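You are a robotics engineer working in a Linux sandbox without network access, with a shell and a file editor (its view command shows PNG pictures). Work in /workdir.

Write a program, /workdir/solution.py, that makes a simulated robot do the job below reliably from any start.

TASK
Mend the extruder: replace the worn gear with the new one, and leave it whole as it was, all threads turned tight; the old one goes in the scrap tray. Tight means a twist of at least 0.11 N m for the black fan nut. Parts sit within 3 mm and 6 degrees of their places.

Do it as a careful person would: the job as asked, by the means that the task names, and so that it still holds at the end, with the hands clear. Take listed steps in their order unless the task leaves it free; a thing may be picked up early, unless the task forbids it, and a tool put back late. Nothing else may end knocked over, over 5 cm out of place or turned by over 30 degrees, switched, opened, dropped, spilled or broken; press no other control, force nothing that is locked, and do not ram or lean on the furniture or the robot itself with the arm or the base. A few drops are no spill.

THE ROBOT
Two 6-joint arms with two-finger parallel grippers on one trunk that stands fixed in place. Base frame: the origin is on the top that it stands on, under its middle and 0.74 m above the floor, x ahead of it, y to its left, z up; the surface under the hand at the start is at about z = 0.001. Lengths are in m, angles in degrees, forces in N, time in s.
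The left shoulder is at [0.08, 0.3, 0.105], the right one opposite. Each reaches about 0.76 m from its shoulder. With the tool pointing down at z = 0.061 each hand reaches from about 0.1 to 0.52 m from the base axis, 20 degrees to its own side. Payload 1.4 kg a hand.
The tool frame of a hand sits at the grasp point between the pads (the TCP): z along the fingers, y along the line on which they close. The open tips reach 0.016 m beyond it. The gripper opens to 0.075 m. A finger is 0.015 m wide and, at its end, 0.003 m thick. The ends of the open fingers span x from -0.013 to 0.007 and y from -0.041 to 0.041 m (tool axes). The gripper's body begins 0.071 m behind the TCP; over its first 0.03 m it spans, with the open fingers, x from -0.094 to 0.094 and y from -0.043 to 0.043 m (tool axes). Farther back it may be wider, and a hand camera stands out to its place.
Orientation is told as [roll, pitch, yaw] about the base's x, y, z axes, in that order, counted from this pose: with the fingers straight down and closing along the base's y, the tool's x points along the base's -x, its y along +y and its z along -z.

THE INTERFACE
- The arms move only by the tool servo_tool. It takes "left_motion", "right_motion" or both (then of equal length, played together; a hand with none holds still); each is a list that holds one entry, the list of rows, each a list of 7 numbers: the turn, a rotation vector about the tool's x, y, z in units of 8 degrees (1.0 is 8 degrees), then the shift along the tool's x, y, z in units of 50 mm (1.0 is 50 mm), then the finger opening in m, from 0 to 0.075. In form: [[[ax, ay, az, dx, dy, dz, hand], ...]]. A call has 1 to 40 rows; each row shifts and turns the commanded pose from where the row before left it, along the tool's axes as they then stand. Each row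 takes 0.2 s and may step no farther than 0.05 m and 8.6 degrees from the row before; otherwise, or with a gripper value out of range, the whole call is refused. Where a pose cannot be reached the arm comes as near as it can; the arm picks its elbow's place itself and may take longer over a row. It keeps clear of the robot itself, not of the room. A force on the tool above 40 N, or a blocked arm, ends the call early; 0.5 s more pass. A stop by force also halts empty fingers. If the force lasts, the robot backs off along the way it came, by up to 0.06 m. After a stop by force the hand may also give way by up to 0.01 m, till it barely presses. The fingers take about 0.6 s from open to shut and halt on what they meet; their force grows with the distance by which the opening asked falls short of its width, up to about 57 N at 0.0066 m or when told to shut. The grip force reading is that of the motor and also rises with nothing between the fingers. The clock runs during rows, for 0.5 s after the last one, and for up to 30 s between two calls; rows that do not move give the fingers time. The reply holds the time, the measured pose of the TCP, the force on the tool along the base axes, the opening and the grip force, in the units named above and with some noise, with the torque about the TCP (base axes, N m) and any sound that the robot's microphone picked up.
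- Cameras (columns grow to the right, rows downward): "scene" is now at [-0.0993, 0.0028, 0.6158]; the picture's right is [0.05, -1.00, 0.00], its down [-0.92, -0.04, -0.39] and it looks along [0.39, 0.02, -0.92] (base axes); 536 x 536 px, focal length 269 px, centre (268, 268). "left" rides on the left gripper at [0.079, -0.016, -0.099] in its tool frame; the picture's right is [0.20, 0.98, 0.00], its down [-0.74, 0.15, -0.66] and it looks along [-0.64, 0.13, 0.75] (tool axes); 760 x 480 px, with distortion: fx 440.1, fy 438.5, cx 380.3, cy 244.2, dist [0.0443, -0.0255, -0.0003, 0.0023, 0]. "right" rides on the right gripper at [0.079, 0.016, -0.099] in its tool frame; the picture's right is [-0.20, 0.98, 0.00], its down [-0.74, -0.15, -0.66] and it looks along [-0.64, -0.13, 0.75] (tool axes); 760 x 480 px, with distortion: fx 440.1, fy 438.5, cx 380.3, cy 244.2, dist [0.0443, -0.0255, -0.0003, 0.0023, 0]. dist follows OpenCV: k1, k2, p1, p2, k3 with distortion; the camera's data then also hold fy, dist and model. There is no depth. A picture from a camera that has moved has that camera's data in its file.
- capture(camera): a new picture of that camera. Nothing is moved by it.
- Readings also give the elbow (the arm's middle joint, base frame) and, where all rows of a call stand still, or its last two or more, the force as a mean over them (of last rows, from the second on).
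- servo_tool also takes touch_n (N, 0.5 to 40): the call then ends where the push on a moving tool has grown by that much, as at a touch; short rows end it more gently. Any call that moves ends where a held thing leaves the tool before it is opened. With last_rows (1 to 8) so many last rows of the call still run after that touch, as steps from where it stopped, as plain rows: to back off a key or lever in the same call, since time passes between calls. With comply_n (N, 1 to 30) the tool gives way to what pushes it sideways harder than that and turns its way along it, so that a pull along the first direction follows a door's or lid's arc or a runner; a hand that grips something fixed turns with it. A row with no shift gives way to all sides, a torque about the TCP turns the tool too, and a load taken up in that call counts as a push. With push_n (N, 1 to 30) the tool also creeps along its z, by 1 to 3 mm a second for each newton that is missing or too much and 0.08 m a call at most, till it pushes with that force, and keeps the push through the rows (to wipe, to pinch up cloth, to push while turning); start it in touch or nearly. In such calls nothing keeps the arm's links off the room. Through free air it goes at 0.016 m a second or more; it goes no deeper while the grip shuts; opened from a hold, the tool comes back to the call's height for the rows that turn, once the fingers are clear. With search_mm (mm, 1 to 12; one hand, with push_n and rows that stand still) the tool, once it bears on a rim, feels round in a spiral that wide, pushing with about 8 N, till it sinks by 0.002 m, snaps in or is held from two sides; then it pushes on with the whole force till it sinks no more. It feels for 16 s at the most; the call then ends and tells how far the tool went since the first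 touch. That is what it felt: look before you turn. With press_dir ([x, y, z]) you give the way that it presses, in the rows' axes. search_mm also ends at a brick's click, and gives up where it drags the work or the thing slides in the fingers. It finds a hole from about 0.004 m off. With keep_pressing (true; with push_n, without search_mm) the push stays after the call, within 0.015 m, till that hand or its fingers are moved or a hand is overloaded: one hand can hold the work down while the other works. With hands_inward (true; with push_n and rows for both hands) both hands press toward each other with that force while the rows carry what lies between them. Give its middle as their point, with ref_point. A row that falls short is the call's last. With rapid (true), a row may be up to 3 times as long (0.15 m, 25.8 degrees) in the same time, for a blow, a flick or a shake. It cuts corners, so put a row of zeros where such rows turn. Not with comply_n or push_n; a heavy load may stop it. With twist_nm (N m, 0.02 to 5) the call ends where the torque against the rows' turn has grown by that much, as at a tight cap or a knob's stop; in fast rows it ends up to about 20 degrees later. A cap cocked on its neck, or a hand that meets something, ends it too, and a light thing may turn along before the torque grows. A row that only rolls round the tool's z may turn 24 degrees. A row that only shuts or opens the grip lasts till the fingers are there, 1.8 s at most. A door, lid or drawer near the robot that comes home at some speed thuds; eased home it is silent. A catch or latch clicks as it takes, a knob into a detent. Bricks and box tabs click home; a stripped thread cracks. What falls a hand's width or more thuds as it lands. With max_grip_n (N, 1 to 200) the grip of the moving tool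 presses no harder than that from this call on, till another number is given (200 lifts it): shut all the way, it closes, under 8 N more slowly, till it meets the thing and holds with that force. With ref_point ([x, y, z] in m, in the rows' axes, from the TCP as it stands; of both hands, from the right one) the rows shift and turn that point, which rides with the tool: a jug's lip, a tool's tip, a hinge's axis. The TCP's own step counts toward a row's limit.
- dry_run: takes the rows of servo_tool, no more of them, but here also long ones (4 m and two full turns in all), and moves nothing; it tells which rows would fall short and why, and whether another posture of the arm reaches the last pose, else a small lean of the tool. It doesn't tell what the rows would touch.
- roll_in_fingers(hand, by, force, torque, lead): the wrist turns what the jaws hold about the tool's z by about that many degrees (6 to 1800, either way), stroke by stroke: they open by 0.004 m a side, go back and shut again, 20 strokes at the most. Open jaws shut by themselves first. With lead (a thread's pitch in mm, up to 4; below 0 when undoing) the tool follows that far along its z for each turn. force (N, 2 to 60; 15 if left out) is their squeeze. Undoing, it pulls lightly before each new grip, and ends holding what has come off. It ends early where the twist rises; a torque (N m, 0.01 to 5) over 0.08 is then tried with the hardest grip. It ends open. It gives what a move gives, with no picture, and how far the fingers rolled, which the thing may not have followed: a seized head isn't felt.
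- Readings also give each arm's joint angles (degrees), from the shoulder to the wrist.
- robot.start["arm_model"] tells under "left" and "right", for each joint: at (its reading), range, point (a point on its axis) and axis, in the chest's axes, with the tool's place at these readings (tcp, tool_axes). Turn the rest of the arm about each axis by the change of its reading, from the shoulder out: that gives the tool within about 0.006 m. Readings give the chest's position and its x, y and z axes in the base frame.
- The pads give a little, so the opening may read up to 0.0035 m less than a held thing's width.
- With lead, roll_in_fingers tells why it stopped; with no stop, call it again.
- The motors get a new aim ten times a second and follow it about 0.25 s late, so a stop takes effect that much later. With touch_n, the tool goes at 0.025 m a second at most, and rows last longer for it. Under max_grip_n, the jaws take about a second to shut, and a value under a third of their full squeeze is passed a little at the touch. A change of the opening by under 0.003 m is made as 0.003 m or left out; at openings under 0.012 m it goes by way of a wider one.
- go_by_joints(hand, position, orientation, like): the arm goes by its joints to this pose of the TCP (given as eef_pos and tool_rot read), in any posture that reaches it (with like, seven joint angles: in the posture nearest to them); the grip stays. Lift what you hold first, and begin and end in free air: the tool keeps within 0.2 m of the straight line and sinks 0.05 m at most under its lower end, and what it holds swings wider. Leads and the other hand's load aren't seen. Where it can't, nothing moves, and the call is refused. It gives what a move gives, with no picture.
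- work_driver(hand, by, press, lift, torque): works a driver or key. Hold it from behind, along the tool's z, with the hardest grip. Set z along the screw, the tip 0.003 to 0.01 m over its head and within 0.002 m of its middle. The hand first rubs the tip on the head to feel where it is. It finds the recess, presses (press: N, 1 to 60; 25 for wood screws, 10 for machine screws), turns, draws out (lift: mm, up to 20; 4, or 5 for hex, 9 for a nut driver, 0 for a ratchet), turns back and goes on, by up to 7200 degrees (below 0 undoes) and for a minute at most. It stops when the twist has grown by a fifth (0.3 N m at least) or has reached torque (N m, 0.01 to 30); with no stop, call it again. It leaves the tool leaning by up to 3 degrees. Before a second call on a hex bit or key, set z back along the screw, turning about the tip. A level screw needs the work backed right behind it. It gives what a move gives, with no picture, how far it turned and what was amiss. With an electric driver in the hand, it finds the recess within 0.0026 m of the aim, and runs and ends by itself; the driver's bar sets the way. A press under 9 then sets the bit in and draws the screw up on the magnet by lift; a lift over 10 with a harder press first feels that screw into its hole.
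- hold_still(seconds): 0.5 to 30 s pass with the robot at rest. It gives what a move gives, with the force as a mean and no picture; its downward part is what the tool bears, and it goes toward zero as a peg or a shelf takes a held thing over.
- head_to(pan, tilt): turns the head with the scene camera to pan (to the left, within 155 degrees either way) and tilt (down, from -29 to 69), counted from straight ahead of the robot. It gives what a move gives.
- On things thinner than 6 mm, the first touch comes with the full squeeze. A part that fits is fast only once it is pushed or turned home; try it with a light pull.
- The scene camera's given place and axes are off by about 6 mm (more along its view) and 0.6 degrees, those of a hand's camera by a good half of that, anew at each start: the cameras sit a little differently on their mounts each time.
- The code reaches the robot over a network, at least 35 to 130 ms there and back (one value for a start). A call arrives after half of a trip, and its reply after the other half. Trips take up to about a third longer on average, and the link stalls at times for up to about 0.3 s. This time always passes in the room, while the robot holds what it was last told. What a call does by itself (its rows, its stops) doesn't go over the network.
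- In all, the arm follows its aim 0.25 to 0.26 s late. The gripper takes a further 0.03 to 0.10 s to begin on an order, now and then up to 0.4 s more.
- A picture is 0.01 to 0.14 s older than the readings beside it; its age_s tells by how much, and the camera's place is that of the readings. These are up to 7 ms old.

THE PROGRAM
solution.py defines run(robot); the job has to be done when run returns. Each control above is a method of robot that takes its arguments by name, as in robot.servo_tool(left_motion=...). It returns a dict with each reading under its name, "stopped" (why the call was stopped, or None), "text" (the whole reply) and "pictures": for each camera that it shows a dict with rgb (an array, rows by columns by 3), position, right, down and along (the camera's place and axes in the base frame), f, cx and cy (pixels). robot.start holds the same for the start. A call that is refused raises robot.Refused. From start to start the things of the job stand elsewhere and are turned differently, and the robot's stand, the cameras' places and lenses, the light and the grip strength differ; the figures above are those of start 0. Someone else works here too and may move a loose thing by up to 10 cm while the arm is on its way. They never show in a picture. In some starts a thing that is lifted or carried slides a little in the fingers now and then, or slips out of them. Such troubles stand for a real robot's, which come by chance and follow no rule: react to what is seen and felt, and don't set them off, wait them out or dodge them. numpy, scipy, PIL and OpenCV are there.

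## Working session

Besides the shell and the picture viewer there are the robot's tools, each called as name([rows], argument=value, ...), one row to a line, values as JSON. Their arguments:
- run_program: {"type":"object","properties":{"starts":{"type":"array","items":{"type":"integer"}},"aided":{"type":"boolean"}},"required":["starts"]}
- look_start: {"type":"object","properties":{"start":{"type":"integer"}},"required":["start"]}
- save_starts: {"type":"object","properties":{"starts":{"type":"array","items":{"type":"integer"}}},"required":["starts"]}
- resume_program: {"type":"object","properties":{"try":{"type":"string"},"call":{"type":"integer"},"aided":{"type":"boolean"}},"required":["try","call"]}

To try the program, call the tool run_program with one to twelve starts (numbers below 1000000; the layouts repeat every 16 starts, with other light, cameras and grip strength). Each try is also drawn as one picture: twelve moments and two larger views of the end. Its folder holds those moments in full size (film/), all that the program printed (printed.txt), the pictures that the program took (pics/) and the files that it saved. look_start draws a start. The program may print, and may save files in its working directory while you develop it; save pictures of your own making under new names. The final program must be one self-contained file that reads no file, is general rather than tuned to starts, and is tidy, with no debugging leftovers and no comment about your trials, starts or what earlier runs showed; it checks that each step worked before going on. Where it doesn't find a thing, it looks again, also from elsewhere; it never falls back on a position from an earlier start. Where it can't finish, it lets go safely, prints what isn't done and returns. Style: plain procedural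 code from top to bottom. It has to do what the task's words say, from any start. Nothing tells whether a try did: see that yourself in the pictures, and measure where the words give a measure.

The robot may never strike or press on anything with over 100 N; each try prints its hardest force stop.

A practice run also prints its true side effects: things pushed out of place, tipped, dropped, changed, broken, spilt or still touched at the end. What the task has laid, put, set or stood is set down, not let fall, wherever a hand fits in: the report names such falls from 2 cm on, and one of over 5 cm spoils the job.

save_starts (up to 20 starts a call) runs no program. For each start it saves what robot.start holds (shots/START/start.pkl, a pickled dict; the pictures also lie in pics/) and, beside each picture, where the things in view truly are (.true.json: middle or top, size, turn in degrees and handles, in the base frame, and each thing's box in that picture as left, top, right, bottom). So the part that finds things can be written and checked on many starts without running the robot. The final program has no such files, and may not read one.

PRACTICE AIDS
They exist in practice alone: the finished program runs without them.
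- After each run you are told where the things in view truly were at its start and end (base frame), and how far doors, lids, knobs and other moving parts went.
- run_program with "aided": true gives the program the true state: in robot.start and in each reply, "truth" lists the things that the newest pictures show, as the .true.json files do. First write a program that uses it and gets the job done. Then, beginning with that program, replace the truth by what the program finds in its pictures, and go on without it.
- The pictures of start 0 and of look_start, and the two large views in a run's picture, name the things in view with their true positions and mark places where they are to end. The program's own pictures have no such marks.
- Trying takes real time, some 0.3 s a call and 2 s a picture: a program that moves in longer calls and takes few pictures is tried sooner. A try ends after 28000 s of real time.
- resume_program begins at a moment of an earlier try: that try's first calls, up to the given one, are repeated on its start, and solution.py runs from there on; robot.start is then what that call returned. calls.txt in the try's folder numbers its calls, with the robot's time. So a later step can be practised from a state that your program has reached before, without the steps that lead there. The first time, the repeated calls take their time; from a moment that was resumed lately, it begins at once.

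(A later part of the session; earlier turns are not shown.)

```bash
cd /workdir && ls dev && wc -l dev/p*.py
```

```text
_e.py
_t.py
ba1.py
ba7.pkl
build.py
core.py
dbg.py
drops.py
e1.py
e10.py
e11.py
e13.py
e2.py
e3.py
e4.py
e5.py
e6.py
e7.py
e8.py
e9.py
ed.py
fake.py
fing.pkl
fing.py
fing2.py
fing3.py
fing4.py
kfit.py
kfit2.py
kin.py
lay.py
lib0.py
mk.py
mont.py
off.py
p1.py
p2.py
p3.py
p4.py
p5.py
p6.py
t1.py
t10.py
t11.py
t12.py
t13.py
t14.py
t2.py
t3.py
t4.py
t5.py
t6.py
t7.py
t8.py
t9.py
vis0.py
  261 dev/p1.py
  255 dev/p2.py
  234 dev/p3.py
  203 dev/p4.py
  328 dev/p5.py
  549 dev/p6.py
 1830 total
```

```bash
cd /workdir && cat dev/p1.py dev/p2.py
```

```text
"""Mend the extruder: strip it, scrap the worn gear, fit the new one and build it up again.

One arm does the work, a part at a time. It first measures its own errors against the extruder, and
looks again before every grasp and after every release. Lengths are in metres, and poses are 4 x 4
matrices. A "read" pose is what the motors report, every other pose is a true one.
"""
from itertools import islice
from types import SimpleNamespace

import cv2
import numpy as np
from scipy import fft
from scipy.optimize import least_squares
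from scipy.spatial.transform import Rotation

MM = 0.001
DEG = np.pi / 180
UP = np.array([0.0, 0.0, 1.0])
OPEN = 0.075

# The extruder in its own frame, whose origin lies under the motor shaft at table level.
STUDS = np.array([[0.016, -0.016], [-0.016, 0.016]])
STUD_TOP = 0.125
SHAFT_TOP = 0.082
BOARD = (0.040, 0.060, 0.0108)
MOTOR = (0.028, 0.028)
PITCH = 0.7 * MM
COLLAR = (5.1 * MM, 3 * MM)
HOVER = 0.132

# The table with or without a mat on it, and the scrap tray's half length, half width and rim.
FLOOR = 0.001
TRAY = (0.054, 0.042, 0.023)
TRAY_FLOOR = 0.006

# The hand keeps this far from the robot's mast and arm bases, and goes no farther behind the extruder.
MAST, ARM_BASE, LEAFLET = 0.05, 0.072, 0.21

# The grip in N, the twist to tighten to in N m (well over the 0.11 asked for), and angles in degrees.
GRIP = 30
TIGHT = 0.19
STROKE = 120
LEANS = (0, 6, 12, 18, 24)
TURNS = (0, 25, -25, 50, -50, 75, -75, 100, -100)

# The fingers in the tool frame with the jaws shut: outer front edge and inner back edge.
TIP = 0.017
FINGER_FRONT = np.array([[5.6, 2.8, 15.2], [5.6, 7.5, -11], [5.7, 25.2, -53]]) * MM
FINGER_BACK = np.array([[-6.1, 0, 15.2], [-10.1, 0, 11], [-20, 0, -1], [-55.3, 2.7, -39]]) * MM

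# Colour steps across an edge (inside minus outside); ANY takes every kind of step.
ANY, LIGHT, YELLOW, WOOD, RED, BLUE, STEEL = np.array(
    [[0, 0, 0], [0.4, 0.4, 0.4], [0.5, 0.5, -1], [0.8, 0.2, -0.7], [1, -0.6, -0.4], [-1, -0.2, 1.2], [-0.5, 0, 1]])

job = SimpleNamespace()


class Mishap(Exception):
    """A step went wrong, but may be tried again."""


class Trouble(Exception):
    """The job cannot be finished."""


# ---------------------------------------------------------------- poses

def pose(p=(0, 0, 0), rotvec=(0, 0, 0)):
    T = np.eye(4)
    T[:3, :3] = cv2.Rodrigues(np.array(rotvec, float))[0]
    T[:3, 3] = p
    return T


def inv(T):
    return np.linalg.inv(T)


def apply(T, points):
    return np.asarray(points) @ T[:3, :3].T + T[:3, 3]


def turn_of(T):
    return Rotation.from_matrix(T[:3, :3]).as_rotvec()


def shifted(T, d):
    return pose(d) @ T


def turned(T, rotvec, about):
    return pose(about, rotvec) @ pose(-np.asarray(about)) @ T


def between(A, B, s):
    T = pose(rotvec=turn_of(B @ inv(A)) * s) @ A
    T[:3, 3] = A[:3, 3] + s * (B[:3, 3] - A[:3, 3])
    return T


def over(P, size, points):
    """Which points lie over a rectangle at pose P, whose half sides begin size."""
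    return (np.abs(apply(inv(P), points)[..., :2]) < size[:2]).all(-1)


def upright(p, yaw):
    return pose(p, UP * yaw * DEG)


def yaw_of(T):
    return np.arctan2(T[1, 0] - T[0, 1], T[0, 0] + T[1, 1]) / DEG


def tilt_of(T):
    return np.arccos(np.clip(T[2, 2], -1, 1)) / DEG


def wrapped(angle, period=360):
    return (angle + period / 2) % period - period / 2


def hand_pose(tip, yaw, lean=0.0):
    """Fingertips at tip, the camera looking along yaw, the fingers leaning forward from plumb."""
    return upright(tip, yaw) @ pose(rotvec=(0, np.pi - lean * DEG, 0)) @ pose((0, 0, -TIP))


def tip_of(T):
    return apply(T, (0, 0, TIP))


def facing(T):
    """The yaw of a hand's pose."""
    return np.arctan2(-T[0, 1], T[1, 1]) / DEG


# ---------------------------------------------------------------- arms

def make_arm(side):
    model = job.robot.start["arm_model"][side]
    used = [0, 1, 3, 4, 5, 6]
    chest = np.array(job.robot.start["chest position"])
    arm = SimpleNamespace(side=side, zero=np.array(model["at"])[used] * DEG, home=np.eye(4))
    arm.range = np.array(model["range"])[used] * DEG
    arm.points = np.array(model["point"])[used] + chest
    arm.axes = np.array(model["axis"])[used]
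    arm.axes /= np.linalg.norm(arm.axes, axis=1, keepdims=True)
    arm.home[:3, :3] = Rotation.from_matrix(np.array(model["tool_axes"]).T).as_matrix()
    arm.home[:3, 3] = np.array(model["tcp"]) + chest
    arm.errors = np.zeros(16)
    arm.sightings = []
    arm.rest = None
    arm.opening = OPEN
    arm.held = None
    arm.hold_seen = False
    return arm


def reading(arm, name):
    return np.array(job.reply[f"{arm.side}_{name}"])


def width(arm):
    return float(reading(arm, "grip_width"))


def read_pose(arm):
    rot = Rotation.from_euler("xyz", reading(arm, "tool_rot"), degrees=True).as_rotvec()
    return pose(reading(arm, "eef_pos"), rot) @ pose(rotvec=(0, np.pi, 0))


def forward(arm, q):
    """The tool's pose at joint angles q, and its Jacobian."""
    T = np.eye(4)
    axes, points = [], []
    for axis, point, angle in zip(arm.axes, arm.points, q - arm.zero):
        axes.append(T[:3, :3] @ axis)
        points.append(apply(T, point))
        step = pose(rotvec=axis * angle)
        step[:3, 3] = point - step[:3, :3] @ point
        T = T @ step
    T = T @ arm.home
    return T, np.c_[np.cross(axes, T[:3, 3] - points), axes].T


def bearing_of(arm, point):
    """The direction in which the arm reaches out to a point."""
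    return np.arctan2(point[1] - arm.points[0, 1], point[0] - arm.points[0, 0]) / DEG


def joints(arm, target):
    """Joint angles for a pose as the motors read it; None where the arm is too short."""
    heading = bearing_of(arm, apply(target, (-0.043, 0, -0.167)))
    roll = wrapped(facing(target) - heading)
    q = np.array([heading * arm.axes[0, 2], 12, 86, 70, 90, roll * arm.axes[5, 2]]) * DEG
    for _ in range(16):
        T, jacobian = forward(arm, q)
        miss = np.r_[target[:3, 3] - T[:3, 3], turn_of(target @ inv(T))]
        if np.abs(miss).max() < 1e-6:
            return q
        step = np.linalg.solve(jacobian.T @ jacobian + 1e-6 * np.eye(6), jacobian.T @ miss)
        q = q + step * min(1, 0.4 / np.abs(step).max())
    return None


def joint_errors(q, errors):
    sag = errors[6:9] * (np.sin(np.cumsum(q[1:4])) - (0.2, 1, 0))
    return errors[:6] + np.r_[0, sag, 0, 0]


def modelled(arm, q, errors):
    """Where the tool truly is, given joint offsets, sag and the offsets of base and tool."""
    T = pose(errors[9:12]) @ forward(arm, q + joint_errors(q, errors))[0] @ pose(errors[12:15])
    return turned(T, UP * errors[15], T[:3, 3])


def true_of(arm, read):
    q = joints(arm, read)
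    if q is None:
        return read
    T = modelled(arm, q, arm.errors)
    if arm.rest is not None:
        place, fix = arm.rest
        T = between(T, fix @ T, np.exp(-np.sum((T[:3, 3] - place) ** 2) / 0.08 ** 2))
    return T


def read_of(arm, target):
    read = target
    for _ in range(4):
        read = read @ inv(true_of(arm, read)) @ target
    return read


def where(arm):
    return true_of(arm, read_pose(arm))


def leeway(arm, q):
    """Degrees left to the nearest joint limit; negative beyond it."""
    return min((q - arm.range[:, 0]).min(), (arm.range[:, 1] - q).min(), q[2] - 25 * DEG) / DEG


def slack(arm, target):
    q = joints(arm, shifted(target, -arm.errors[9:12]))
    return -90.0 if q is None else leeway(arm, q - joint_errors(q, arm.errors))


def learn(arm, read, true):
    """Refit the arm's errors to all sightings; what is left of the newest holds near it."""
    arm.sightings.append((joints(arm, read), true))
    spread = np.r_[[2 * DEG] * 6, [1 * DEG] * 3, 8 * MM, 8 * MM, 4 * MM, [1.5 * MM] * 3, 1 * DEG]

    def misses(x):
        out = [x]
        for q, seen in arm.sightings[:5] + arm.sightings[5:][-10:]:
            T = modelled(arm, q, x * spread)
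            out += [(tip_of(T) - tip_of(seen)) / (0.4 * MM), turn_of(T @ inv(seen)) / (0.2 * DEG)]
        return np.concatenate(out)

    arm.errors = least_squares(misses, arm.errors / spread, max_nfev=4).x * spread
    arm.rest = true[:3, 3], true @ inv(modelled(arm, arm.sightings[-1][0], arm.errors))
# ---------------------------------------------------------------- pictures

def prepare(picture):
    view = SimpleNamespace(rgb=picture["rgb"], pose=np.eye(4))
    axes = np.column_stack([picture["right"], picture["down"], picture["along"]])
    view.pose[:3, :3] = Rotation.from_matrix(axes).as_matrix()
    view.pose[:3, 3] = picture["position"]
    view.focal = np.array([picture["f"], picture.get("fy", picture["f"])])
    view.centre = np.array([picture["cx"], picture["cy"]]) - 0.5
    view.dist = np.array(picture.get("dist", np.zeros(5)), float)
    view.smooth = cv2.GaussianBlur(view.rgb.astype(np.float32), (0, 0), 0.8)
    view.slopes = [cv2.Sobel(view.smooth, -1, 1 - k, k, ksize=1) / 2 for k in (0, 1)]
    view.free = np.zeros(view.rgb.shape[:2], np.uint8)
    view.free[6:-4, 4:-4] = 1
    return view


def capture(camera):
    return prepare(job.robot.capture(camera=camera)["pictures"][camera])


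def pixels(view, points):
    points = apply(inv(view.pose), points)
    depth = np.maximum(points[..., 2], 0.01)
    x, y = np.clip(points[..., 0] / depth, -1.5, 1.5), np.clip(points[..., 1] / depth, -1.5, 1.5)
    k1, k2, p1, p2, k3 = view.dist
    r2 = x * x + y * y
    gain = 1 + r2 * (k1 + r2 * (k2 + r2 * k3))
    bent = [x * gain + 2 * p1 * x * y + p2 * (r2 + 2 * x * x),
            y * gain + 2 * p2 * x * y + p1 * (r2 + 2 * y * y)]
    return np.stack(bent, -1) * view.focal + view.centre


def mask_out(view, points, margin=3):
    hull = cv2.convexHull(pixels(view, points).round().astype(np.int32))
    cv2.fillConvexPoly(view.free, hull, 0)
    cv2.polylines(view.free, [hull], True, 0, 2 * margin + 1)


def unmasked(view, uv):
    height, width = view.free.shape
    at = np.clip(uv.round(), 0, (width - 1, height - 1)).astype(int)
    return view.free[at[..., 1], at[..., 0]] > 0


def colours(view, points):
    return cv2.remap(view.smooth, pixels(view, points).astype(np.float32), None, cv2.INTER_LINEAR)


def look(arm):
    """A picture of the hand's camera, with its true pose and the fingers masked out."""
    view = capture(arm.side)
    view.read = view.pose @ inv(arm.told_mount)
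    view.tool = true_of(arm, view.read)
    view.pose = view.tool @ arm.mount
    front = np.r_[FINGER_FRONT, FINGER_FRONT * (1, 0, 1)]
    for piece in (np.r_[front[[0, 1, 3, 4]], FINGER_BACK[:3]], np.r_[front[[1, 2, 4, 5]], FINGER_BACK[2:]]):
        for sign in (1, -1):
            mask_out(view, apply(view.tool, (piece + (0, width(arm) / 2, 0)) * (1, sign, 1)))
    view.free[380:] = 0
    return view


def from_above(view, centre, reach, step):
    """The picture as seen from straight above the level of centre; x runs down the rows."""
    span = np.arange(-reach, reach, step)
    places = np.stack(np.meshgrid(span, span, [0.0], indexing="ij"), -1)[:, :, 0] + centre
    return cv2.GaussianBlur(colours(view, places), (0, 0), 0.8), unmasked(view, pixels(view, places)), places


# ---------------------------------------------------------------- edge models
# An edge model has a row for each point: place, direction (the inside lies to its left, seen from
# above) and colour step. A solid is (x, y, foot, top, radius) or (x, y, foot, top, half x, half y).

def line(a, b, n, colour=ANY):
    a, b = np.array(a, float), np.array(b, float)
    share = (np.arange(n) + 0.5) / n
    return np.c_[a + np.outer(share, b - a), np.tile(np.r_[(b - a) / np.linalg.norm(b - a), colour], (n, 1))]


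def arc(centre, radius, n, colour=ANY, start=0, end=360):
    t = (start + (end - start) * (np.arange(n) + 0.5) / n) * DEG
    out = np.c_[np.cos(t), np.sin(t), 0 * t]
    return np.c_[centre + radius * out, np.sign(end - start) * np.cross(UP, out), np.tile(colour, (n, 1))]


def box(hx, hy, z, n, colour=ANY, inset=1.5 * MM):
    corners = np.array([[-hx, -hy, z], [hx, -hy, z], [hx, hy, z], [-hx, hy, z]])
    sides = []
    for a, b in zip(corners, np.roll(corners, -1, 0)):
        cut = inset * (b - a) / np.linalg.norm(b - a)
        sides.append(line(a + cut, b - cut, n, colour))
    return np.vstack(sides)


def flanks(centre, radius, foot, top, eye, n, colour=ANY):
    """The two outlines of an upright cylinder as seen from eye."""
    to = eye[:2] - centre
    way, half = np.arctan2(to[1], to[0]), np.arccos(min(radius / np.linalg.norm(to), 1))
    right, left = (centre + radius * np.array([np.cos(t), np.sin(t)]) for t in (way + half, way - half))
    return np.r_[line([*right, foot], [*right, top], n, colour), line([*left, top], [*left, foot], n, colour)]


def cylinder(radius, foot, top, eye, n, colour):
    """The outline of a cylinder about the z axis as seen from eye: lower end, flanks and upper end."""
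    way = np.arctan2(eye[1], eye[0]) / DEG
    lower = (way - 80, way + 80) if eye[2] > foot else (way + 260, way + 100)
    upper = (way + 100, way + 260) if eye[2] > top else (way + 80, way - 80)
    length = (top - foot) / radius * np.linalg.norm(eye[:2]) / np.linalg.norm(eye)
    return [arc(UP * foot, radius, n, colour, *lower), flanks(np.zeros(2), radius, foot, top, eye, int(n * length / 3) + 1, colour),
            arc(UP * top, radius, n, colour, *upper)]


def dome(centre, radius, eye, n):
    """The upper outline of a ball as seen from eye."""
    to = eye - centre
    T = upright(centre, np.arctan2(to[1], to[0]) / DEG) @ pose(rotvec=(0, np.arccos(to[2] / np.linalg.norm(to)), 0))
    return moved(T, arc((0, 0, 0), radius, n, ANY, 130, 230))


def moved(T, edges):
    return np.c_[apply(T, edges[:, :3]), edges[:, 3:6] @ T[:3, :3].T, edges[:, 6:]]


def hidden(points, eye, solids, skin=0.3 * MM):
    """Which points the solids hide from eye."""
    ray = eye - points + 1e-9
    out = np.zeros(len(points), bool)
    for x, y, foot, top, *size in solids:
        rel = points - (x, y, (foot + top) / 2)
        half = np.array([size[0], size[-1], (top - foot) / 2]) - skin
        ends = np.sort([(-half - rel) / ray, (half - rel) / ray], axis=0)
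        enter, leave = ends[0].max(1), ends[1].min(1)
        if len(size) == 1:
            a, b = (ray[:, :2] ** 2).sum(1), (rel[:, :2] * ray[:, :2]).sum(1)
            root = np.sqrt(np.maximum(b * b - a * ((rel[:, :2] ** 2).sum(1) - half[0] ** 2), 0))
            enter, leave = np.maximum(enter, (-b - root) / a), np.minimum(leave, (-b + root) / a)
        out |= leave > np.maximum(enter, 0)
    return out


def outline(view, edges):
    """The pixels of an edge model, and their inward normals."""
    uv = pixels(view, edges[:, :3])
    along = pixels(view, edges[:, :3] + 0.1 * MM * edges[:, 3:6]) - uv
    along /= np.linalg.norm(along, axis=1, keepdims=True) + 1e-12
    return uv, np.c_[along[:, 1], -along[:, 0]]


def contrast(view, uv, normals, steps):
    """How strongly each edge point's colour step shows at its row of trial pixels."""
    grid = uv.astype(np.float32)
    rise = sum(cv2.remap(view.slopes[k], grid, None, cv2.INTER_LINEAR) * normals[:, None, k:k + 1] for k in (0, 1))
    strength = np.where(steps.any(1)[:, None], (rise * steps[:, None]).sum(2), 0.6 * np.linalg.norm(rise, axis=2))
    return np.maximum(strength, 0) * unmasked(view, uv)


def nearest_edges(view, uv, normals, steps, reach):
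    """The distance along its normal from each point to the best edge near it, and that edge's strength."""
    s = np.arange(-reach - 0.5, reach + 0.6, 0.5)
    r = contrast(view, uv[:, None] + s[:, None] * normals[:, None], normals, steps)
    peak = (r[:, 1:-1] >= r[:, :-2]) & (r[:, 1:-1] > r[:, 2:]) & (r[:, :-2] * r[:, 2:] > 0)
    merit = peak * np.sqrt(r[:, 1:-1]) * np.exp(-(s[1:-1] / reach) ** 2)
    i, k = np.arange(len(r)), merit.argmax(1) + 1
    a, b, c = r[i, k - 1], r[i, k], r[i, k + 1]
    return s[k] + 0.25 * (a - c) / np.minimum(a - 2 * b + c, -1e-6), b * (merit.max(1) > 0)


def fit(view, edges, pivot, spread, sweep=0, reaches=(5, 4, 3, 2, 2)):
    """Move an edge model onto the picture's edges; returns that move and the share of edges found.

    spread is the doubt in the model's six freedoms (mm and degrees, along and about the axes of
    pivot), and sweep the pixels by which it may be off as a whole.
    """
    spread = np.array(spread) * np.repeat([MM, DEG], 3)

    def move(x):
        return pivot @ pose(x[:3] * spread[:3], x[3:] * spread[3:]) @ inv(pivot)

    def slopes(x, uv):
        return np.stack([pixels(view, apply(move(x + 0.01 * e), edges[:, :3])) - uv for e in np.eye(6)], 2) / 0.01

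    x = np.zeros(6)
    if len(edges) < 6:
        return np.eye(4), 0.0
    if sweep:
        uv, normals = outline(view, edges)
        span = np.arange(-sweep, sweep + 0.1, 1.5)
        offsets = np.stack(np.meshgrid(span, span), -1).reshape(-1, 2)
        few = slice(None, None, len(edges) // 200 + 1)
        merit = np.sqrt(contrast(view, uv[few, None] + offsets, normals[few], edges[few, 6:])).sum(0)
        J = slopes(x, uv).mean(0)
        x = J.T @ np.linalg.solve(J @ J.T + 0.1 * np.eye(2), offsets[merit.argmax()])
    for reach in reaches:
        uv, normals = outline(view, moved(move(x), edges))
        off, strength = nearest_edges(view, uv, normals, edges[:, 6:], reach)
        J = np.einsum("nk,nkj->nj", normals, slopes(x, uv))
        dx = np.zeros(6)
        for _ in range(4):
            weight = np.clip(strength / 4, 0, 1) / (1 + ((off - J @ dx) / (reach / 4)) ** 2) / (reach / 3) ** 2
            dx = np.linalg.solve(J.T @ (J * weight[:, None]) + np.eye(6), J.T @ (weight * off) - x)
        x = x + dx
    found = (np.abs(off - J @ dx) < 0.8) & (strength > 1.2)
    return move(x), found.sum() / max(unmasked(view, uv).sum(), 0.4 * len(edges))


def along_sight(view, P, point, expected, doubt):
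    """Slide P along the line of sight through its point, nearer to where that point is expected.

    A picture tells a thing's direction well and its distance badly. doubt is how far, in mm, the
    expected place may be off level and in height, and how far the measured distance may be off.
    """
    seen = apply(P, point)
    ray = (seen - view.pose[:3, 3]) / np.linalg.norm(seen - view.pose[:3, 3])
    weights = 1 / np.array([doubt[0], doubt[0], doubt[1]]) ** 2
    return shifted(P, ray * (weights * ray @ (expected - seen)) / (weights * ray @ ray + 1 / doubt[2] ** 2))


def matches(view, poses, model, centre, reach, step, count=1, apart=3 * MM):
    """The best of some poses about centre, each shifted level by up to reach; model gives the edges at a pose."""
    picture, valid, places = from_above(view, centre, reach, step)
    rise, eye = np.gradient(picture, axis=0) + 1j * np.gradient(picture, axis=1), view.pose[:3, 3]

    def flat(points):
        return (eye + (points - eye) * (centre[2] - eye[2]) / (points[:, 2:] - eye[2]) - centre) @ (1, 1j, 0) / step

    size = fft.next_fast_len(len(picture) + int(1.5 * np.abs(flat(model(poses[0])[:, :3])).max()))
    spectra, scores = {}, []
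    for P in poses:
        edges, total = model(P), 0
        at = flat(edges[:, :3])
        normals = 1j * np.exp(1j * np.angle(flat(edges[:, :3] + 0.1 * MM * edges[:, 3:6]) - at))
        for colour in set(map(tuple, edges[:, 6:])):
            order, chosen = 1 if any(colour) else 2, (edges[:, 6:] == colour).all(1)
            if colour not in spectra:
                field = rise @ colour if any(colour) else (rise * rise).mean(2)
                field = valid * field / (np.abs(field) + 1.5 ** order)
                spectra[colour] = fft.fft2(field.astype(np.complex64), (size, size))
            stamp = np.zeros((size, size), np.complex64)
            np.add.at(stamp, tuple(np.round([at[chosen].real, at[chosen].imag]).astype(int) % size), normals[chosen] ** order)
            total = total + spectra[colour] * np.conj(fft.fft2(stamp))
        scores.append(fft.ifft2(total).real[:len(picture), :len(picture)] / len(edges))
    score, which = np.max(scores, 0), np.argmax(scores, 0)
    best = []
    for _ in range(count):
        row, column = np.unravel_index(score.argmax(), score.shape)
        best.append(shifted(poses[which[row, column]], places[row, column] - centre))
        cv2.circle(score, (int(column), int(row)), int(apart / step), -1, -1)
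    return best


def flat_matches(view, edges, centre, yaws, *extent):
    """The best upright poses on the level of centre for a flat edge model."""
    poses = [upright(centre, yaw) for yaw in yaws]
    return matches(view, poses, lambda P: moved(P, edges), centre + UP * edges[0, 2], *extent)
```

```bash
cd /workdir && cat dev/p3.py dev/p4.py
```

```text
# ---------------------------------------------------------------- the parts
# A part's own frame has its origin in the middle of its foot.

def holes(z, radius, colour, corners=((1, 1), (-1, -1), (1, -1), (-1, 1))):
    return np.vstack([arc((0.016 * x, 0.016 * y, z), radius, 8, -colour) for x, y in corners])


def guard_face(z):
    quarter = [arc(UP * z, r * MM, n, YELLOW, a, b) for r, n, a, b in
               ((3.8, 2, 65, 25), (5.95, 3, 22, 68), (10.25, 5, 78, 12), (12.45, 6, 10, 80), (16.7, 7, 82, 8))]
    for near, far in ((7 * MM, 9 * MM), (13.3 * MM, 15.5 * MM)):
        quarter += [line((near, -1.1 * MM, z), (far, -1.1 * MM, z), 2, YELLOW),
                    line((far, 1.1 * MM, z), (near, 1.1 * MM, z), 2, YELLOW)]
    quarters = [moved(upright((0, 0, 0), 90 * k), np.vstack(quarter)) for k in range(4)]
    return np.vstack(quarters + [holes(z, 2.3 * MM, YELLOW), box(0.0205, 0.0205, z, 10, YELLOW)])


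def fan_face(z):
    return np.vstack([box(0.0205, 0.0205, z, 12), holes(z, 2.5 * MM, ANY), arc(UP * z, 17.4 * MM, 20),
                      arc(UP * z, 7.57 * MM, 32, LIGHT)])


def fan_back(z):
    return np.vstack([box(0.0205, 0.0205, z, 12), holes(z, 2.5 * MM, ANY), arc(UP * z, 17.4 * MM, 28)])


def sink_face(z):
    fins = []
    for y in np.array([-19.95, -10.38, -6.92, -3.46, 0, 3.46, 6.92, 10.38, 19.95]) * MM:
        fins += [line((-0.018, y - 0.76 * MM, z), (0.018, y - 0.76 * MM, z), 5, LIGHT),
                 line((0.018, y + 0.76 * MM, z), (-0.018, y + 0.76 * MM, z), 5, LIGHT),
                 line((0.0205, y - 0.3 * MM, z), (0.0205, y + 0.3 * MM, z), 3, LIGHT),
                 line((-0.0205, y + 0.3 * MM, z), (-0.0205, y - 0.3 * MM, z), 3, LIGHT)]
    return np.vstack(fins)


def sink_back(z):
    return np.vstack([box(0.0206, 0.0206, z, 14), holes(z, 2.7 * MM, ANY)])


def cover_face(z):
    return np.vstack([box(0.021, 0.021, z, 14, RED), holes(z, 2.55 * MM, ANY), arc(UP * z, 3.17 * MM, 10)])


def bearing_face(z):
    return np.vstack([arc(UP * z, 7.96 * MM, 20), arc(UP * z, 6.55 * MM, 24, BLUE), arc(UP * z, 4.2 * MM, 16, -BLUE)])


def gear_face(z):
    return np.vstack([arc(UP * z, 8.65 * MM, 36), arc(UP * z, 2.8 * MM, 14, -LIGHT)])


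def nut_face(z):
    return np.vstack([arc(UP * z, 8.3 * MM, 32), arc(UP * z, 2.2 * MM, 12, -LIGHT)])


def nut_back(z):
    return np.vstack([arc(UP * (z - COLLAR[1]), 8.3 * MM, 32), arc(UP * z, 2.2 * MM, 12, -LIGHT)])


def make_part(name, face, half, height, seat, bite, back=None):
    """bite is how far under its top a part is held; one without a back of its own may lie either way up."""
    part = SimpleNamespace(name=name, half=half * MM, height=height * MM, bite=bite * MM, seat=pose(seat))
    part.kind = face.__name__.replace("_face", "")
    part.face, part.back, part.reversible = face(part.height), (back or face)(part.height), back is None
    part.middle, part.flip = UP * part.height / 2, pose(UP * part.height, (np.pi, 0, 0))
    part.round = part.half < 0.015
    part.period = 180 if part.kind == "sink" else 90
    part.opening = 2 * part.half + (0.014 if not part.round else 0.009 if part.kind == "nut" else 0.006)
    part.mouth, part.clear = (SHAFT_TOP, 0.102) if part.kind in ("gear", "bearing") else (STUD_TOP, HOVER)
    part.place, part.pose, part.tight, part.sure = "seat", job.extruder @ part.seat, False, False
    return part


def make_parts():
    """The new gear, and then the extruder's parts from the bottom up."""
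    parts = [make_part("new gear", gear_face, 8.65, 14, (0, 0, 0.055), 6),
             make_part("worn gear", gear_face, 8.65, 14, (0, 0, 0.055), 4),
             make_part("bearing", bearing_face, 8, 8, (0, 0, 0.069), 5),
             make_part("cover", cover_face, 21, 8, (0, 0, 0.078), 6),
             make_part("heat sink", sink_face, 20.6, 11, (0, 0, 0.086), 8, sink_back),
             make_part("fan", fan_face, 20.5, 10, (0, 0, 0.097), 7, fan_back),
             make_part("fan guard", guard_face, 20.5, 6, (0, 0, 0.107), 3.5),
             make_part("far nut", nut_face, 8.35, 12, (*STUDS[0], 0.113), 8, nut_back),
             make_part("near nut", nut_face, 8.35, 12, (*STUDS[1], 0.113), 8, nut_back)]
    parts[0].place, parts[0].pose = "lost", job.extruder @ pose((-0.1, 0, FLOOR))
    return parts


def solid_of(part, at=(0, 0, 0)):
    return (at[0], at[1], at[2], at[2] + part.height, *[part.half] * (1 if part.round else 2))


def corners_of(part, P):
    ring = arc((0, 0, 0), part.half, 12) if part.round else box(part.half, part.half, 0, 4, inset=-0.3 * part.half)
    ring = np.clip(ring[:, :3], -part.half, part.half)
    return apply(P, np.r_[ring, ring + UP * part.height])


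def level_of(part, P):
    return corners_of(part, P)[:, 2].min()


def footing(part, P):
    """The point under a part's middle, at the level of its lowest corner."""
    return np.r_[apply(P, part.middle)[:2], level_of(part, P)]


def stood(part, P, point):
    """A pose turned like P, with its footing at point."""
    return shifted(P, point - footing(part, P))


def lean_of(P):
    """How far a part leans from the nearest way of lying flat: upright, on its side or upside down."""
    return wrapped(tilt_of(P), 90)


def flattened(P, about):
    axis = np.cross(P[:3, 2], UP)
    return turned(P, axis / (np.linalg.norm(axis) + 1e-12) * lean_of(P) * DEG, about)


def rests(part, point):
    """Sets of poses in which a fallen part may lie at a point: flat, on its side, or propped up by something."""
    tips = (0, 90, 35) if part.round else (0, 90, 12, 24)
    for tip in sorted({*tips, *(() if part.reversible else 180 - np.array(tips))} - {145}):
        flat, pace = tip % 180 == 0, 15 if part.round else 7.5
        yaws = np.arange(0, 1 if part.round else part.period, pace) if flat else np.arange(0, 360, pace)
        spins = (0,) if flat else range(0, part.period, 90)
        yield [stood(part, upright(point, yaw) @ pose(rotvec=(0, tip * DEG, 0)) @ upright((0, 0, 0), spin), point)
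               for yaw in yaws for spin in spins]


def alike(part, P, before):
    """Of the poses in which a part looks as it does at P, the one that is turned least from before."""
    if part.reversible and P[:3, 2] @ (before[:3, 2] + 2 * UP) < 0:
        P = P @ part.flip
    spin = yaw_of(inv(P) @ before)
    return P @ upright((0, 0, 0), spin - (0 if part.round else wrapped(spin, part.period)))


def shown_end(part, P, view):
    """Which face of a part a camera sees: 1 for the top, -1 for the back, 0 for neither."""
    eye = apply(inv(P), view.pose[:3, 3]) - part.middle
    return np.sign(eye[2]) * (abs(eye[2]) - part.height / 2 > 0.2 * np.linalg.norm(eye))


def part_edges(part, P, view):
    """The edges that a part at pose P shows to a camera."""
    eye, end = apply(inv(P), view.pose[:3, 3]), shown_end(part, P, view)
    if part.round:
        foot, colour = COLLAR[1] * (part.kind == "nut"), -LIGHT if part.kind == "nut" and tilt_of(P) < 45 else ANY
        edges = cylinder(part.half, foot, part.height, eye, 16, colour)
    else:
        corners = np.array([[1, 1, 0], [1, -1, 0], [-1, -1, 0], [-1, 1, 0]]) * part.half
        sides = np.vstack([line(a, a + 2 * part.middle, 1 if end else 4) for a in corners])
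        edges = [box(part.half, part.half, 0, 12), sides, box(part.half, part.half, part.height, 12)]
        edges = [some[~hidden(some[:, :3], eye, [solid_of(part)])] for some in edges]
    if end > 0:
        edges[2] = part.face
    if end < 0:
        edges[0] = moved(part.flip, part.back)
    if part.kind == "sink" and end > 0:
        bores = holes(3 * MM, 2.7 * MM, ANY)
        edges.append(bores[bores[:, 0] * eye[0] > 0])
    if part.kind == "nut" and end <= 0:
        way = np.arctan2(eye[1], eye[0]) / DEG
        rims = [arc(UP * z, COLLAR[0], 10, ANY, way - 70, way + 70) for z in (0, COLLAR[1])]
        edges = np.vstack(edges + rims + [flanks(np.zeros(2), COLLAR[0], 0, COLLAR[1], eye, 1 if end else 3)])
        solids = [(0, 0, 0, COLLAR[1], COLLAR[0]), (0, 0, COLLAR[1], part.height, part.half)]
        edges = [edges[~hidden(edges[:, :3], eye, solids)]]
    return moved(P, np.vstack(edges))


def ring_colour(view, P, radius):
    ring = apply(P, arc((0, 0, 0), radius, 24)[:, :3])
    shown = colours(view, ring[None])[0][unmasked(view, pixels(view, ring))]
    return np.median(shown, axis=0) + 3 if len(shown) else np.ones(3)


def looks_like(part, P, view):
    """Whether a thing at P has the colours that tell a part from others of its shape."""
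    end = shown_end(part, P, view)
    face = P @ pose(part.middle * (1 + end)) if end else shifted(view.pose, apply(P, part.middle) - view.pose[:3, 3])
    red, green, blue = ring_colour(view, face, (4 if not end else 5.4 if part.round else 19) * MM)
    dark = red < min(1.8 * blue, 150) and blue < 1.6 * red
    labelled = ring_colour(view, face, 4 * MM)[1] > 1.5 * green
    shining = red > 220 and red > blue + 15
    return {"bearing": blue > red if end else red < 1.5 * blue and green > 75,
            "gear": red > min(1.4 * blue, 150) and red > blue and green > 0.55 * red,
            "nut": dark, "fan": dark and labelled == (end > 0), "sink": red < 1.7 * blue,
            "cover": red > 1.6 * green or shining, "guard": green > 1.3 * blue and green > 0.6 * red or shining}[part.kind]


# ---------------------------------------------------------------- the extruder

def stacked(loose=None, rise=None):
    """The seated parts and their poses on the extruder; a loose one is left out, or put in above its seat."""
    stack = [(part, part.seat) for part in job.parts if part.place == "seat" and part is not loose]
    return stack if rise is None else stack + [(loose, shifted(loose.seat, UP * rise))]


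def extruder_solids(stack):
    solids = [(0, 0, 0.010, 0.024, 0.0255, 0.0255), (0, 0, 0.024, 0.055, 0.021, 0.021), (0, 0, 0.055, SHAFT_TOP, 0.0025),
              (0.0005, -0.0145, 0.055, 0.068, 0.005), (-0.0025, 0.0165, 0.055, 0.067, 0.0075, 0.004),
              (0, 0.025, 0.057, 0.065, 0.004, 0.005)]
    for stud in STUDS:
        solids += [(*stud, 0.055, 0.078, 0.0045), (*stud, 0.078, 0.122, 0.002)]
    return solids + [solid_of(part, P[:3, 3]) for part, P in stack]


def in_view(view, edges, stack):
    """The edges that the extruder does not hide."""
    home = inv(job.extruder)
    return edges[~hidden(apply(home, edges[:, :3]), apply(home, view.pose[:3, 3]), extruder_solids(stack))]


def board_edges():
    return box(*BOARD, 16, WOOD, 6 * MM)


def extruder_edges(view, stack):
    eye = apply(inv(job.extruder), view.pose[:3, 3])
    flange = box(0.0211, 0.0211, 0.055, 14, RED)
    flange[(np.cross(flange[:, 3:6], UP) * (eye - flange[:, :3])).sum(1) > 0, 2] = 0.053
    edges = [board_edges(), flange, box(0.0211, 0.0211, 0.0432, 10, ANY, 6 * MM)]
    edges += [arc((0, y, 0.0113), 4.25 * MM, 10, STEEL) for y in (0.048, -0.048)]
    for stud in STUDS:
        edges += [arc((*stud, 0.078), 4.5 * MM, 14), flanks(stud, 1.8 * MM, 0.082, 0.111, eye, 8),
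                  flanks(stud, 2.03 * MM, 0.115, 0.122, eye, 6), dome(np.r_[stud, 0.1226], 2 * MM, eye, 6)]
    edges = [moved(job.extruder, np.vstack(edges))]
    edges += [part_edges(part, job.extruder @ P, view) for part, P in stack if part.kind != "nut"]
    return in_view(view, np.vstack(edges), stack)
# ---------------------------------------------------------------- room to move

def hand_points(arm, opening):
    """Points on the hand, its camera and what it holds, in the tool frame."""
    fingers = [line(a, b, 3)[:, :3] for edge in (FINGER_FRONT, FINGER_BACK) for a, b in zip(edge, edge[1:])]
    fingers = np.vstack(fingers + [FINGER_FRONT, FINGER_BACK]) + (0, opening / 2, 0)
    body = [(x, y, z) for z, front in ((-0.071, 0.094), (-0.095, 0.112), (-0.125, 0.112))
            for x in np.linspace(-0.094, front, 8) for y in (-0.05, -0.017, 0.017, 0.05)]
    load = corners_of(arm.held, arm.hold) if arm.held else np.zeros((0, 3))
    return np.vstack([fingers, fingers * (1, -1, 1), body, load])


def finger_level(T):
    """The height of the fingers' lowest corner."""
    return apply(T, np.r_[FINGER_FRONT, FINGER_BACK] + UP * 1.7 * MM)[:, 2].min()


def grounded(T):
    """Whether the gripper's body comes too near the table."""
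    return apply(T, [(-0.094, 0, -0.071), (0.094, 0, -0.071)])[:, 2].min() < FLOOR + 0.008


def obstacles(without):
    """What stands about, as upright boxes with rounded corners: pose, half x, half y, top, radius.

    A part that is to be picked up is left out, and so is what it lies on.
    """
    things = [(job.extruder, *BOARD, 0), (np.eye(4), 0, 0, 1, MAST)]
    if without is None or without.place != "astray":
        things.append((job.extruder, 0.02, 0.02, STUD_TOP, 0.006))
    else:
        things += [(job.extruder @ pose((x, y, 0)), *((*size, top, 0) if len(size) > 1 else (0, 0, top, *size)))
                   for x, y, _, top, *size in extruder_solids(stacked())]
    things += [(pose((0.06, side * 0.3, 0)), 0, 0, 0.3, ARM_BASE) for side in (1, -1)]
    for k in range(4):
        long, short = TRAY[k % 2], TRAY[1 - k % 2]
        things.append((job.tray @ upright((0, 0, 0), 90 * k) @ pose((0, short, 0)), long, 0, TRAY[2], 0.003))
    for part in job.parts:
        if part.place == "table" and part is not without:
            P = upright(footing(part, part.pose), facing(part.pose))
            half_x, half_y, top = np.abs(corners_of(part, inv(P) @ part.pose)).max(0)
            things.append((P, *np.maximum((half_x, half_y), 0.008) - 0.008 * part.round, P[2, 3] + top, 0.008 * part.round))
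    level = level_of(without, without.pose) if without is not None and without.place != "hand" else 0
    return [thing for thing in things if thing[3] > level + 0.004]


def gaps(points, without=None):
    """How far each point stays from the obstacles and from the leaflet, which leans back behind the work."""
    gap = LEAFLET + 0.25 * points[:, 2] - apply(inv(job.extruder), points)[:, 0]
    for P, half_x, half_y, top, radius in obstacles(without):
        outside = np.maximum(np.abs(apply(inv(P), points)[:, :2]) - (half_x, half_y), 0)
        gap = np.minimum(gap, np.maximum(np.linalg.norm(outside, axis=1) - radius, points[:, 2] - top))
    return gap


def room(arm, T, rise, part):
    """How well the hand fits at a pose, open for a part, and up to rise above it; 1 is ample."""
    if grounded(T) or dead_end(T):
        return 0
    points = hand_points(arm, part.opening)
    fits = min(gaps(apply(shifted(T, UP * z), points), part).min() for z in (0, rise)) / 0.012
    return min(fits, reach_of(arm, T, rise)) if fits > 0 else 0


def dead_end(T):
    """Whether the hand has failed before to get to a pose like this one, at any height."""
    return any(np.linalg.norm((T - failed)[:2, 3]) < 0.02 and np.linalg.norm(turn_of(T @ inv(failed))) < 15 * DEG
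               for failed in job.dead_ends)


def avoid(T):
    job.dead_ends = job.dead_ends[-5:] + [T]


def reach_of(arm, T, rise):
    return min(slack(arm, shifted(T, UP * z)) for z in (0, rise)) / 3


def first_good(options, merit):
    """The first option with a merit of 1, or else the best one that will do at all."""
    best, most = None, 0.25
    for option in options:
        value = merit(option)
        if value >= 1:
            return option
        if value > most:
            best, most = option, value
    return best


def eased(arm, T):
    """A pose, with the fingers leaning outward as far as the arm needs to reach it."""
    axis = apply(upright((0, 0, 0), bearing_of(arm, T[:3, 3])), (0, -1, 0))
    options = (turned(T, axis * lean * DEG, tip_of(T)) for lean in range(0, 61, 4))
    best = first_good(options, lambda option: slack(arm, option) / 4)
    return T if best is None else best


# ---------------------------------------------------------------- motion

def play(arm, path, **options):
    """Send the tool through read poses, as steps from the first one; returns why it was stopped."""
    rows = [np.r_[turn_of(step) / (8 * DEG), step[:3, 3] / 0.05, arm.opening].tolist() for step in inv(path[:-1]) @ path[1:]]
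    for first in range(0, len(rows), 40):
        job.reply = job.robot.servo_tool(**{f"{arm.side}_motion": [rows[first:first + 40]]}, **options)
        if job.reply["stopped"]:
            break
    if arm.held and width(arm) < arm.span - 0.005:
        arm.held.place, arm.held.pose, arm.held.sure = "lost", where(arm) @ arm.hold, False
        name, arm.held = arm.held.name, None
        raise Mishap(f"the {name} slipped out of the fingers")
    return job.reply["stopped"]


def steps(A, B, pace):
    return max(np.linalg.norm(B[:3, 3] - A[:3, 3]) / pace, np.linalg.norm(turn_of(inv(A) @ B)) / (7.5 * DEG))


def leg(arm, A, B, straight):
    """Read poses from one true pose to another, straight or by joint angles, gentle at both ends."""
    marks = np.linspace(0, 1, int(steps(A, B, 0.03)) + 2 if straight else 2)
    knots = [joints(arm, read_of(arm, between(A, B, s))) for s in marks]
    if any(q is None for q in knots) or min(leeway(arm, q) for q in knots[1:]) < 0:
        return None

    def sample(shares):
        return [forward(arm, q)[0] for q in np.transpose([np.interp(shares, marks, q) for q in np.transpose(knots)])]

    rough = sample(np.linspace(0, 1, 9))
    count = 8 * max(steps(a, b, 0.03) for a, b in zip(rough, rough[1:]))
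    return sample((1 - np.cos(np.linspace(0, np.pi, int(1.6 * count) + 2))) / 2)


def route(arm, A, B, level, via):
    """Up to a level, across (by way of other poses) and down."""
    a, b = (T if tip_of(T)[2] >= level else eased(arm, shifted(T, UP * (level - tip_of(T)[2]))) for T in (A, B))
    stops = [A, a, *via, b, B]
    legs = [leg(arm, p, q, p is A and q is a or p is b and q is B) for p, q in zip(stops, stops[1:]) if p is not q]
    return None if None in legs else [legs[0][0]] + [T for part in legs for T in part[1:]]


def travel(arm, target):
    """Go through free air to a true pose, by the lowest route that keeps clear of everything."""
    here, points = where(arm), hand_points(arm, width(arm))

    def merit(path):
        if path is None:
            return 0
        clouds = np.array([apply(true_of(arm, T), points) for T in path])
        flat = clouds.reshape(-1, 3)
        gap = np.minimum(gaps(flat), flat[:, 2] - FLOOR).reshape(len(path), -1).min(1)
        wanted = [gap[end] - 0.002 + 0.3 * np.linalg.norm(clouds[:, 0] - clouds[end, 0], axis=1) for end in (0, -1)]
        return 1 + (gap - np.minimum(np.min(wanted, 0), 0.015)).min() / 0.012

    routes = (route(arm, here, target, level, via) for via in ([], [overlook(arm, 0.17)]) for level in (0, 0.06, 0.15, 0.18))
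    path = first_good(routes, merit)
    if path is None: note('NOWAY', tip_of(here), facing(here), tilt_of(here @ pose(rotvec=(0, np.pi, 0))), tip_of(target), facing(target), tilt_of(target @ pose(rotvec=(0, np.pi, 0))), [round(merit(route(arm, here, target, level, via)), 2) for via in ([], [overlook(arm, 0.17)]) for level in (0, 0.06, 0.15, 0.18)])
    if path is None or play(arm, path) or not settle(arm, target, 0.004, 2):
        avoid(target)
        raise Mishap("the hand did not get to where it should")


def overlook(arm, height, turn=0, lean=0, aside=(0, 0)):
    """A pose above the extruder, seen from the arm's side."""
    tip = apply(job.extruder, (*aside, height))
    return eased(arm, hand_pose(tip, bearing_of(arm, tip) + turn, lean))


def slide(arm, target, pace=0.006, **options):
    """Go straight to a true pose; returns why the tool was stopped."""
    here = where(arm)
    shares = np.linspace(0, 1, int(steps(here, target, pace)) + 2)
    return play(arm, [read_of(arm, between(here, target, s)) for s in shares], **options)


def settle(arm, target, within=0.6 * MM, tries=3):
    """Correct the tool's place until the joints' friction leaves it on the target."""
    for attempt in range(tries + 1):
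        here = where(arm)
        miss = np.linalg.norm(tip_of(target) - tip_of(here))
        if miss < within and np.linalg.norm(turn_of(target @ inv(here))) < max(0.6 * DEG, 10 * within):
            return True
        if attempt < tries:
            A, B = read_pose(arm), read_of(arm, between(here, target, 0.6 if attempt and miss < 2 * MM else 1))
            play(arm, [between(A, B, s) for s in np.linspace(0, 1, int(steps(A, B, 0.01)) + 2)] + [B, B])
    return False


def lower(arm, target):
    """Go down to a pose until something bears the tool, twice at one height; returns the height that is left."""
    left = np.inf
    for _ in range(8):
        stopped = slide(arm, target, 0.004, touch_n=4.5)
        before, left = left, where(arm)[2, 3] - target[2, 3]
        state(arm, 'lower %.1f' % (left / MM))
        if not stopped or left < MM or before - left < 0.6 * MM:
            break
    return left


def grip(arm, opening, force=200):
    arm.opening = opening
    play(arm, [np.eye(4)] * 2, max_grip_n=force)
```

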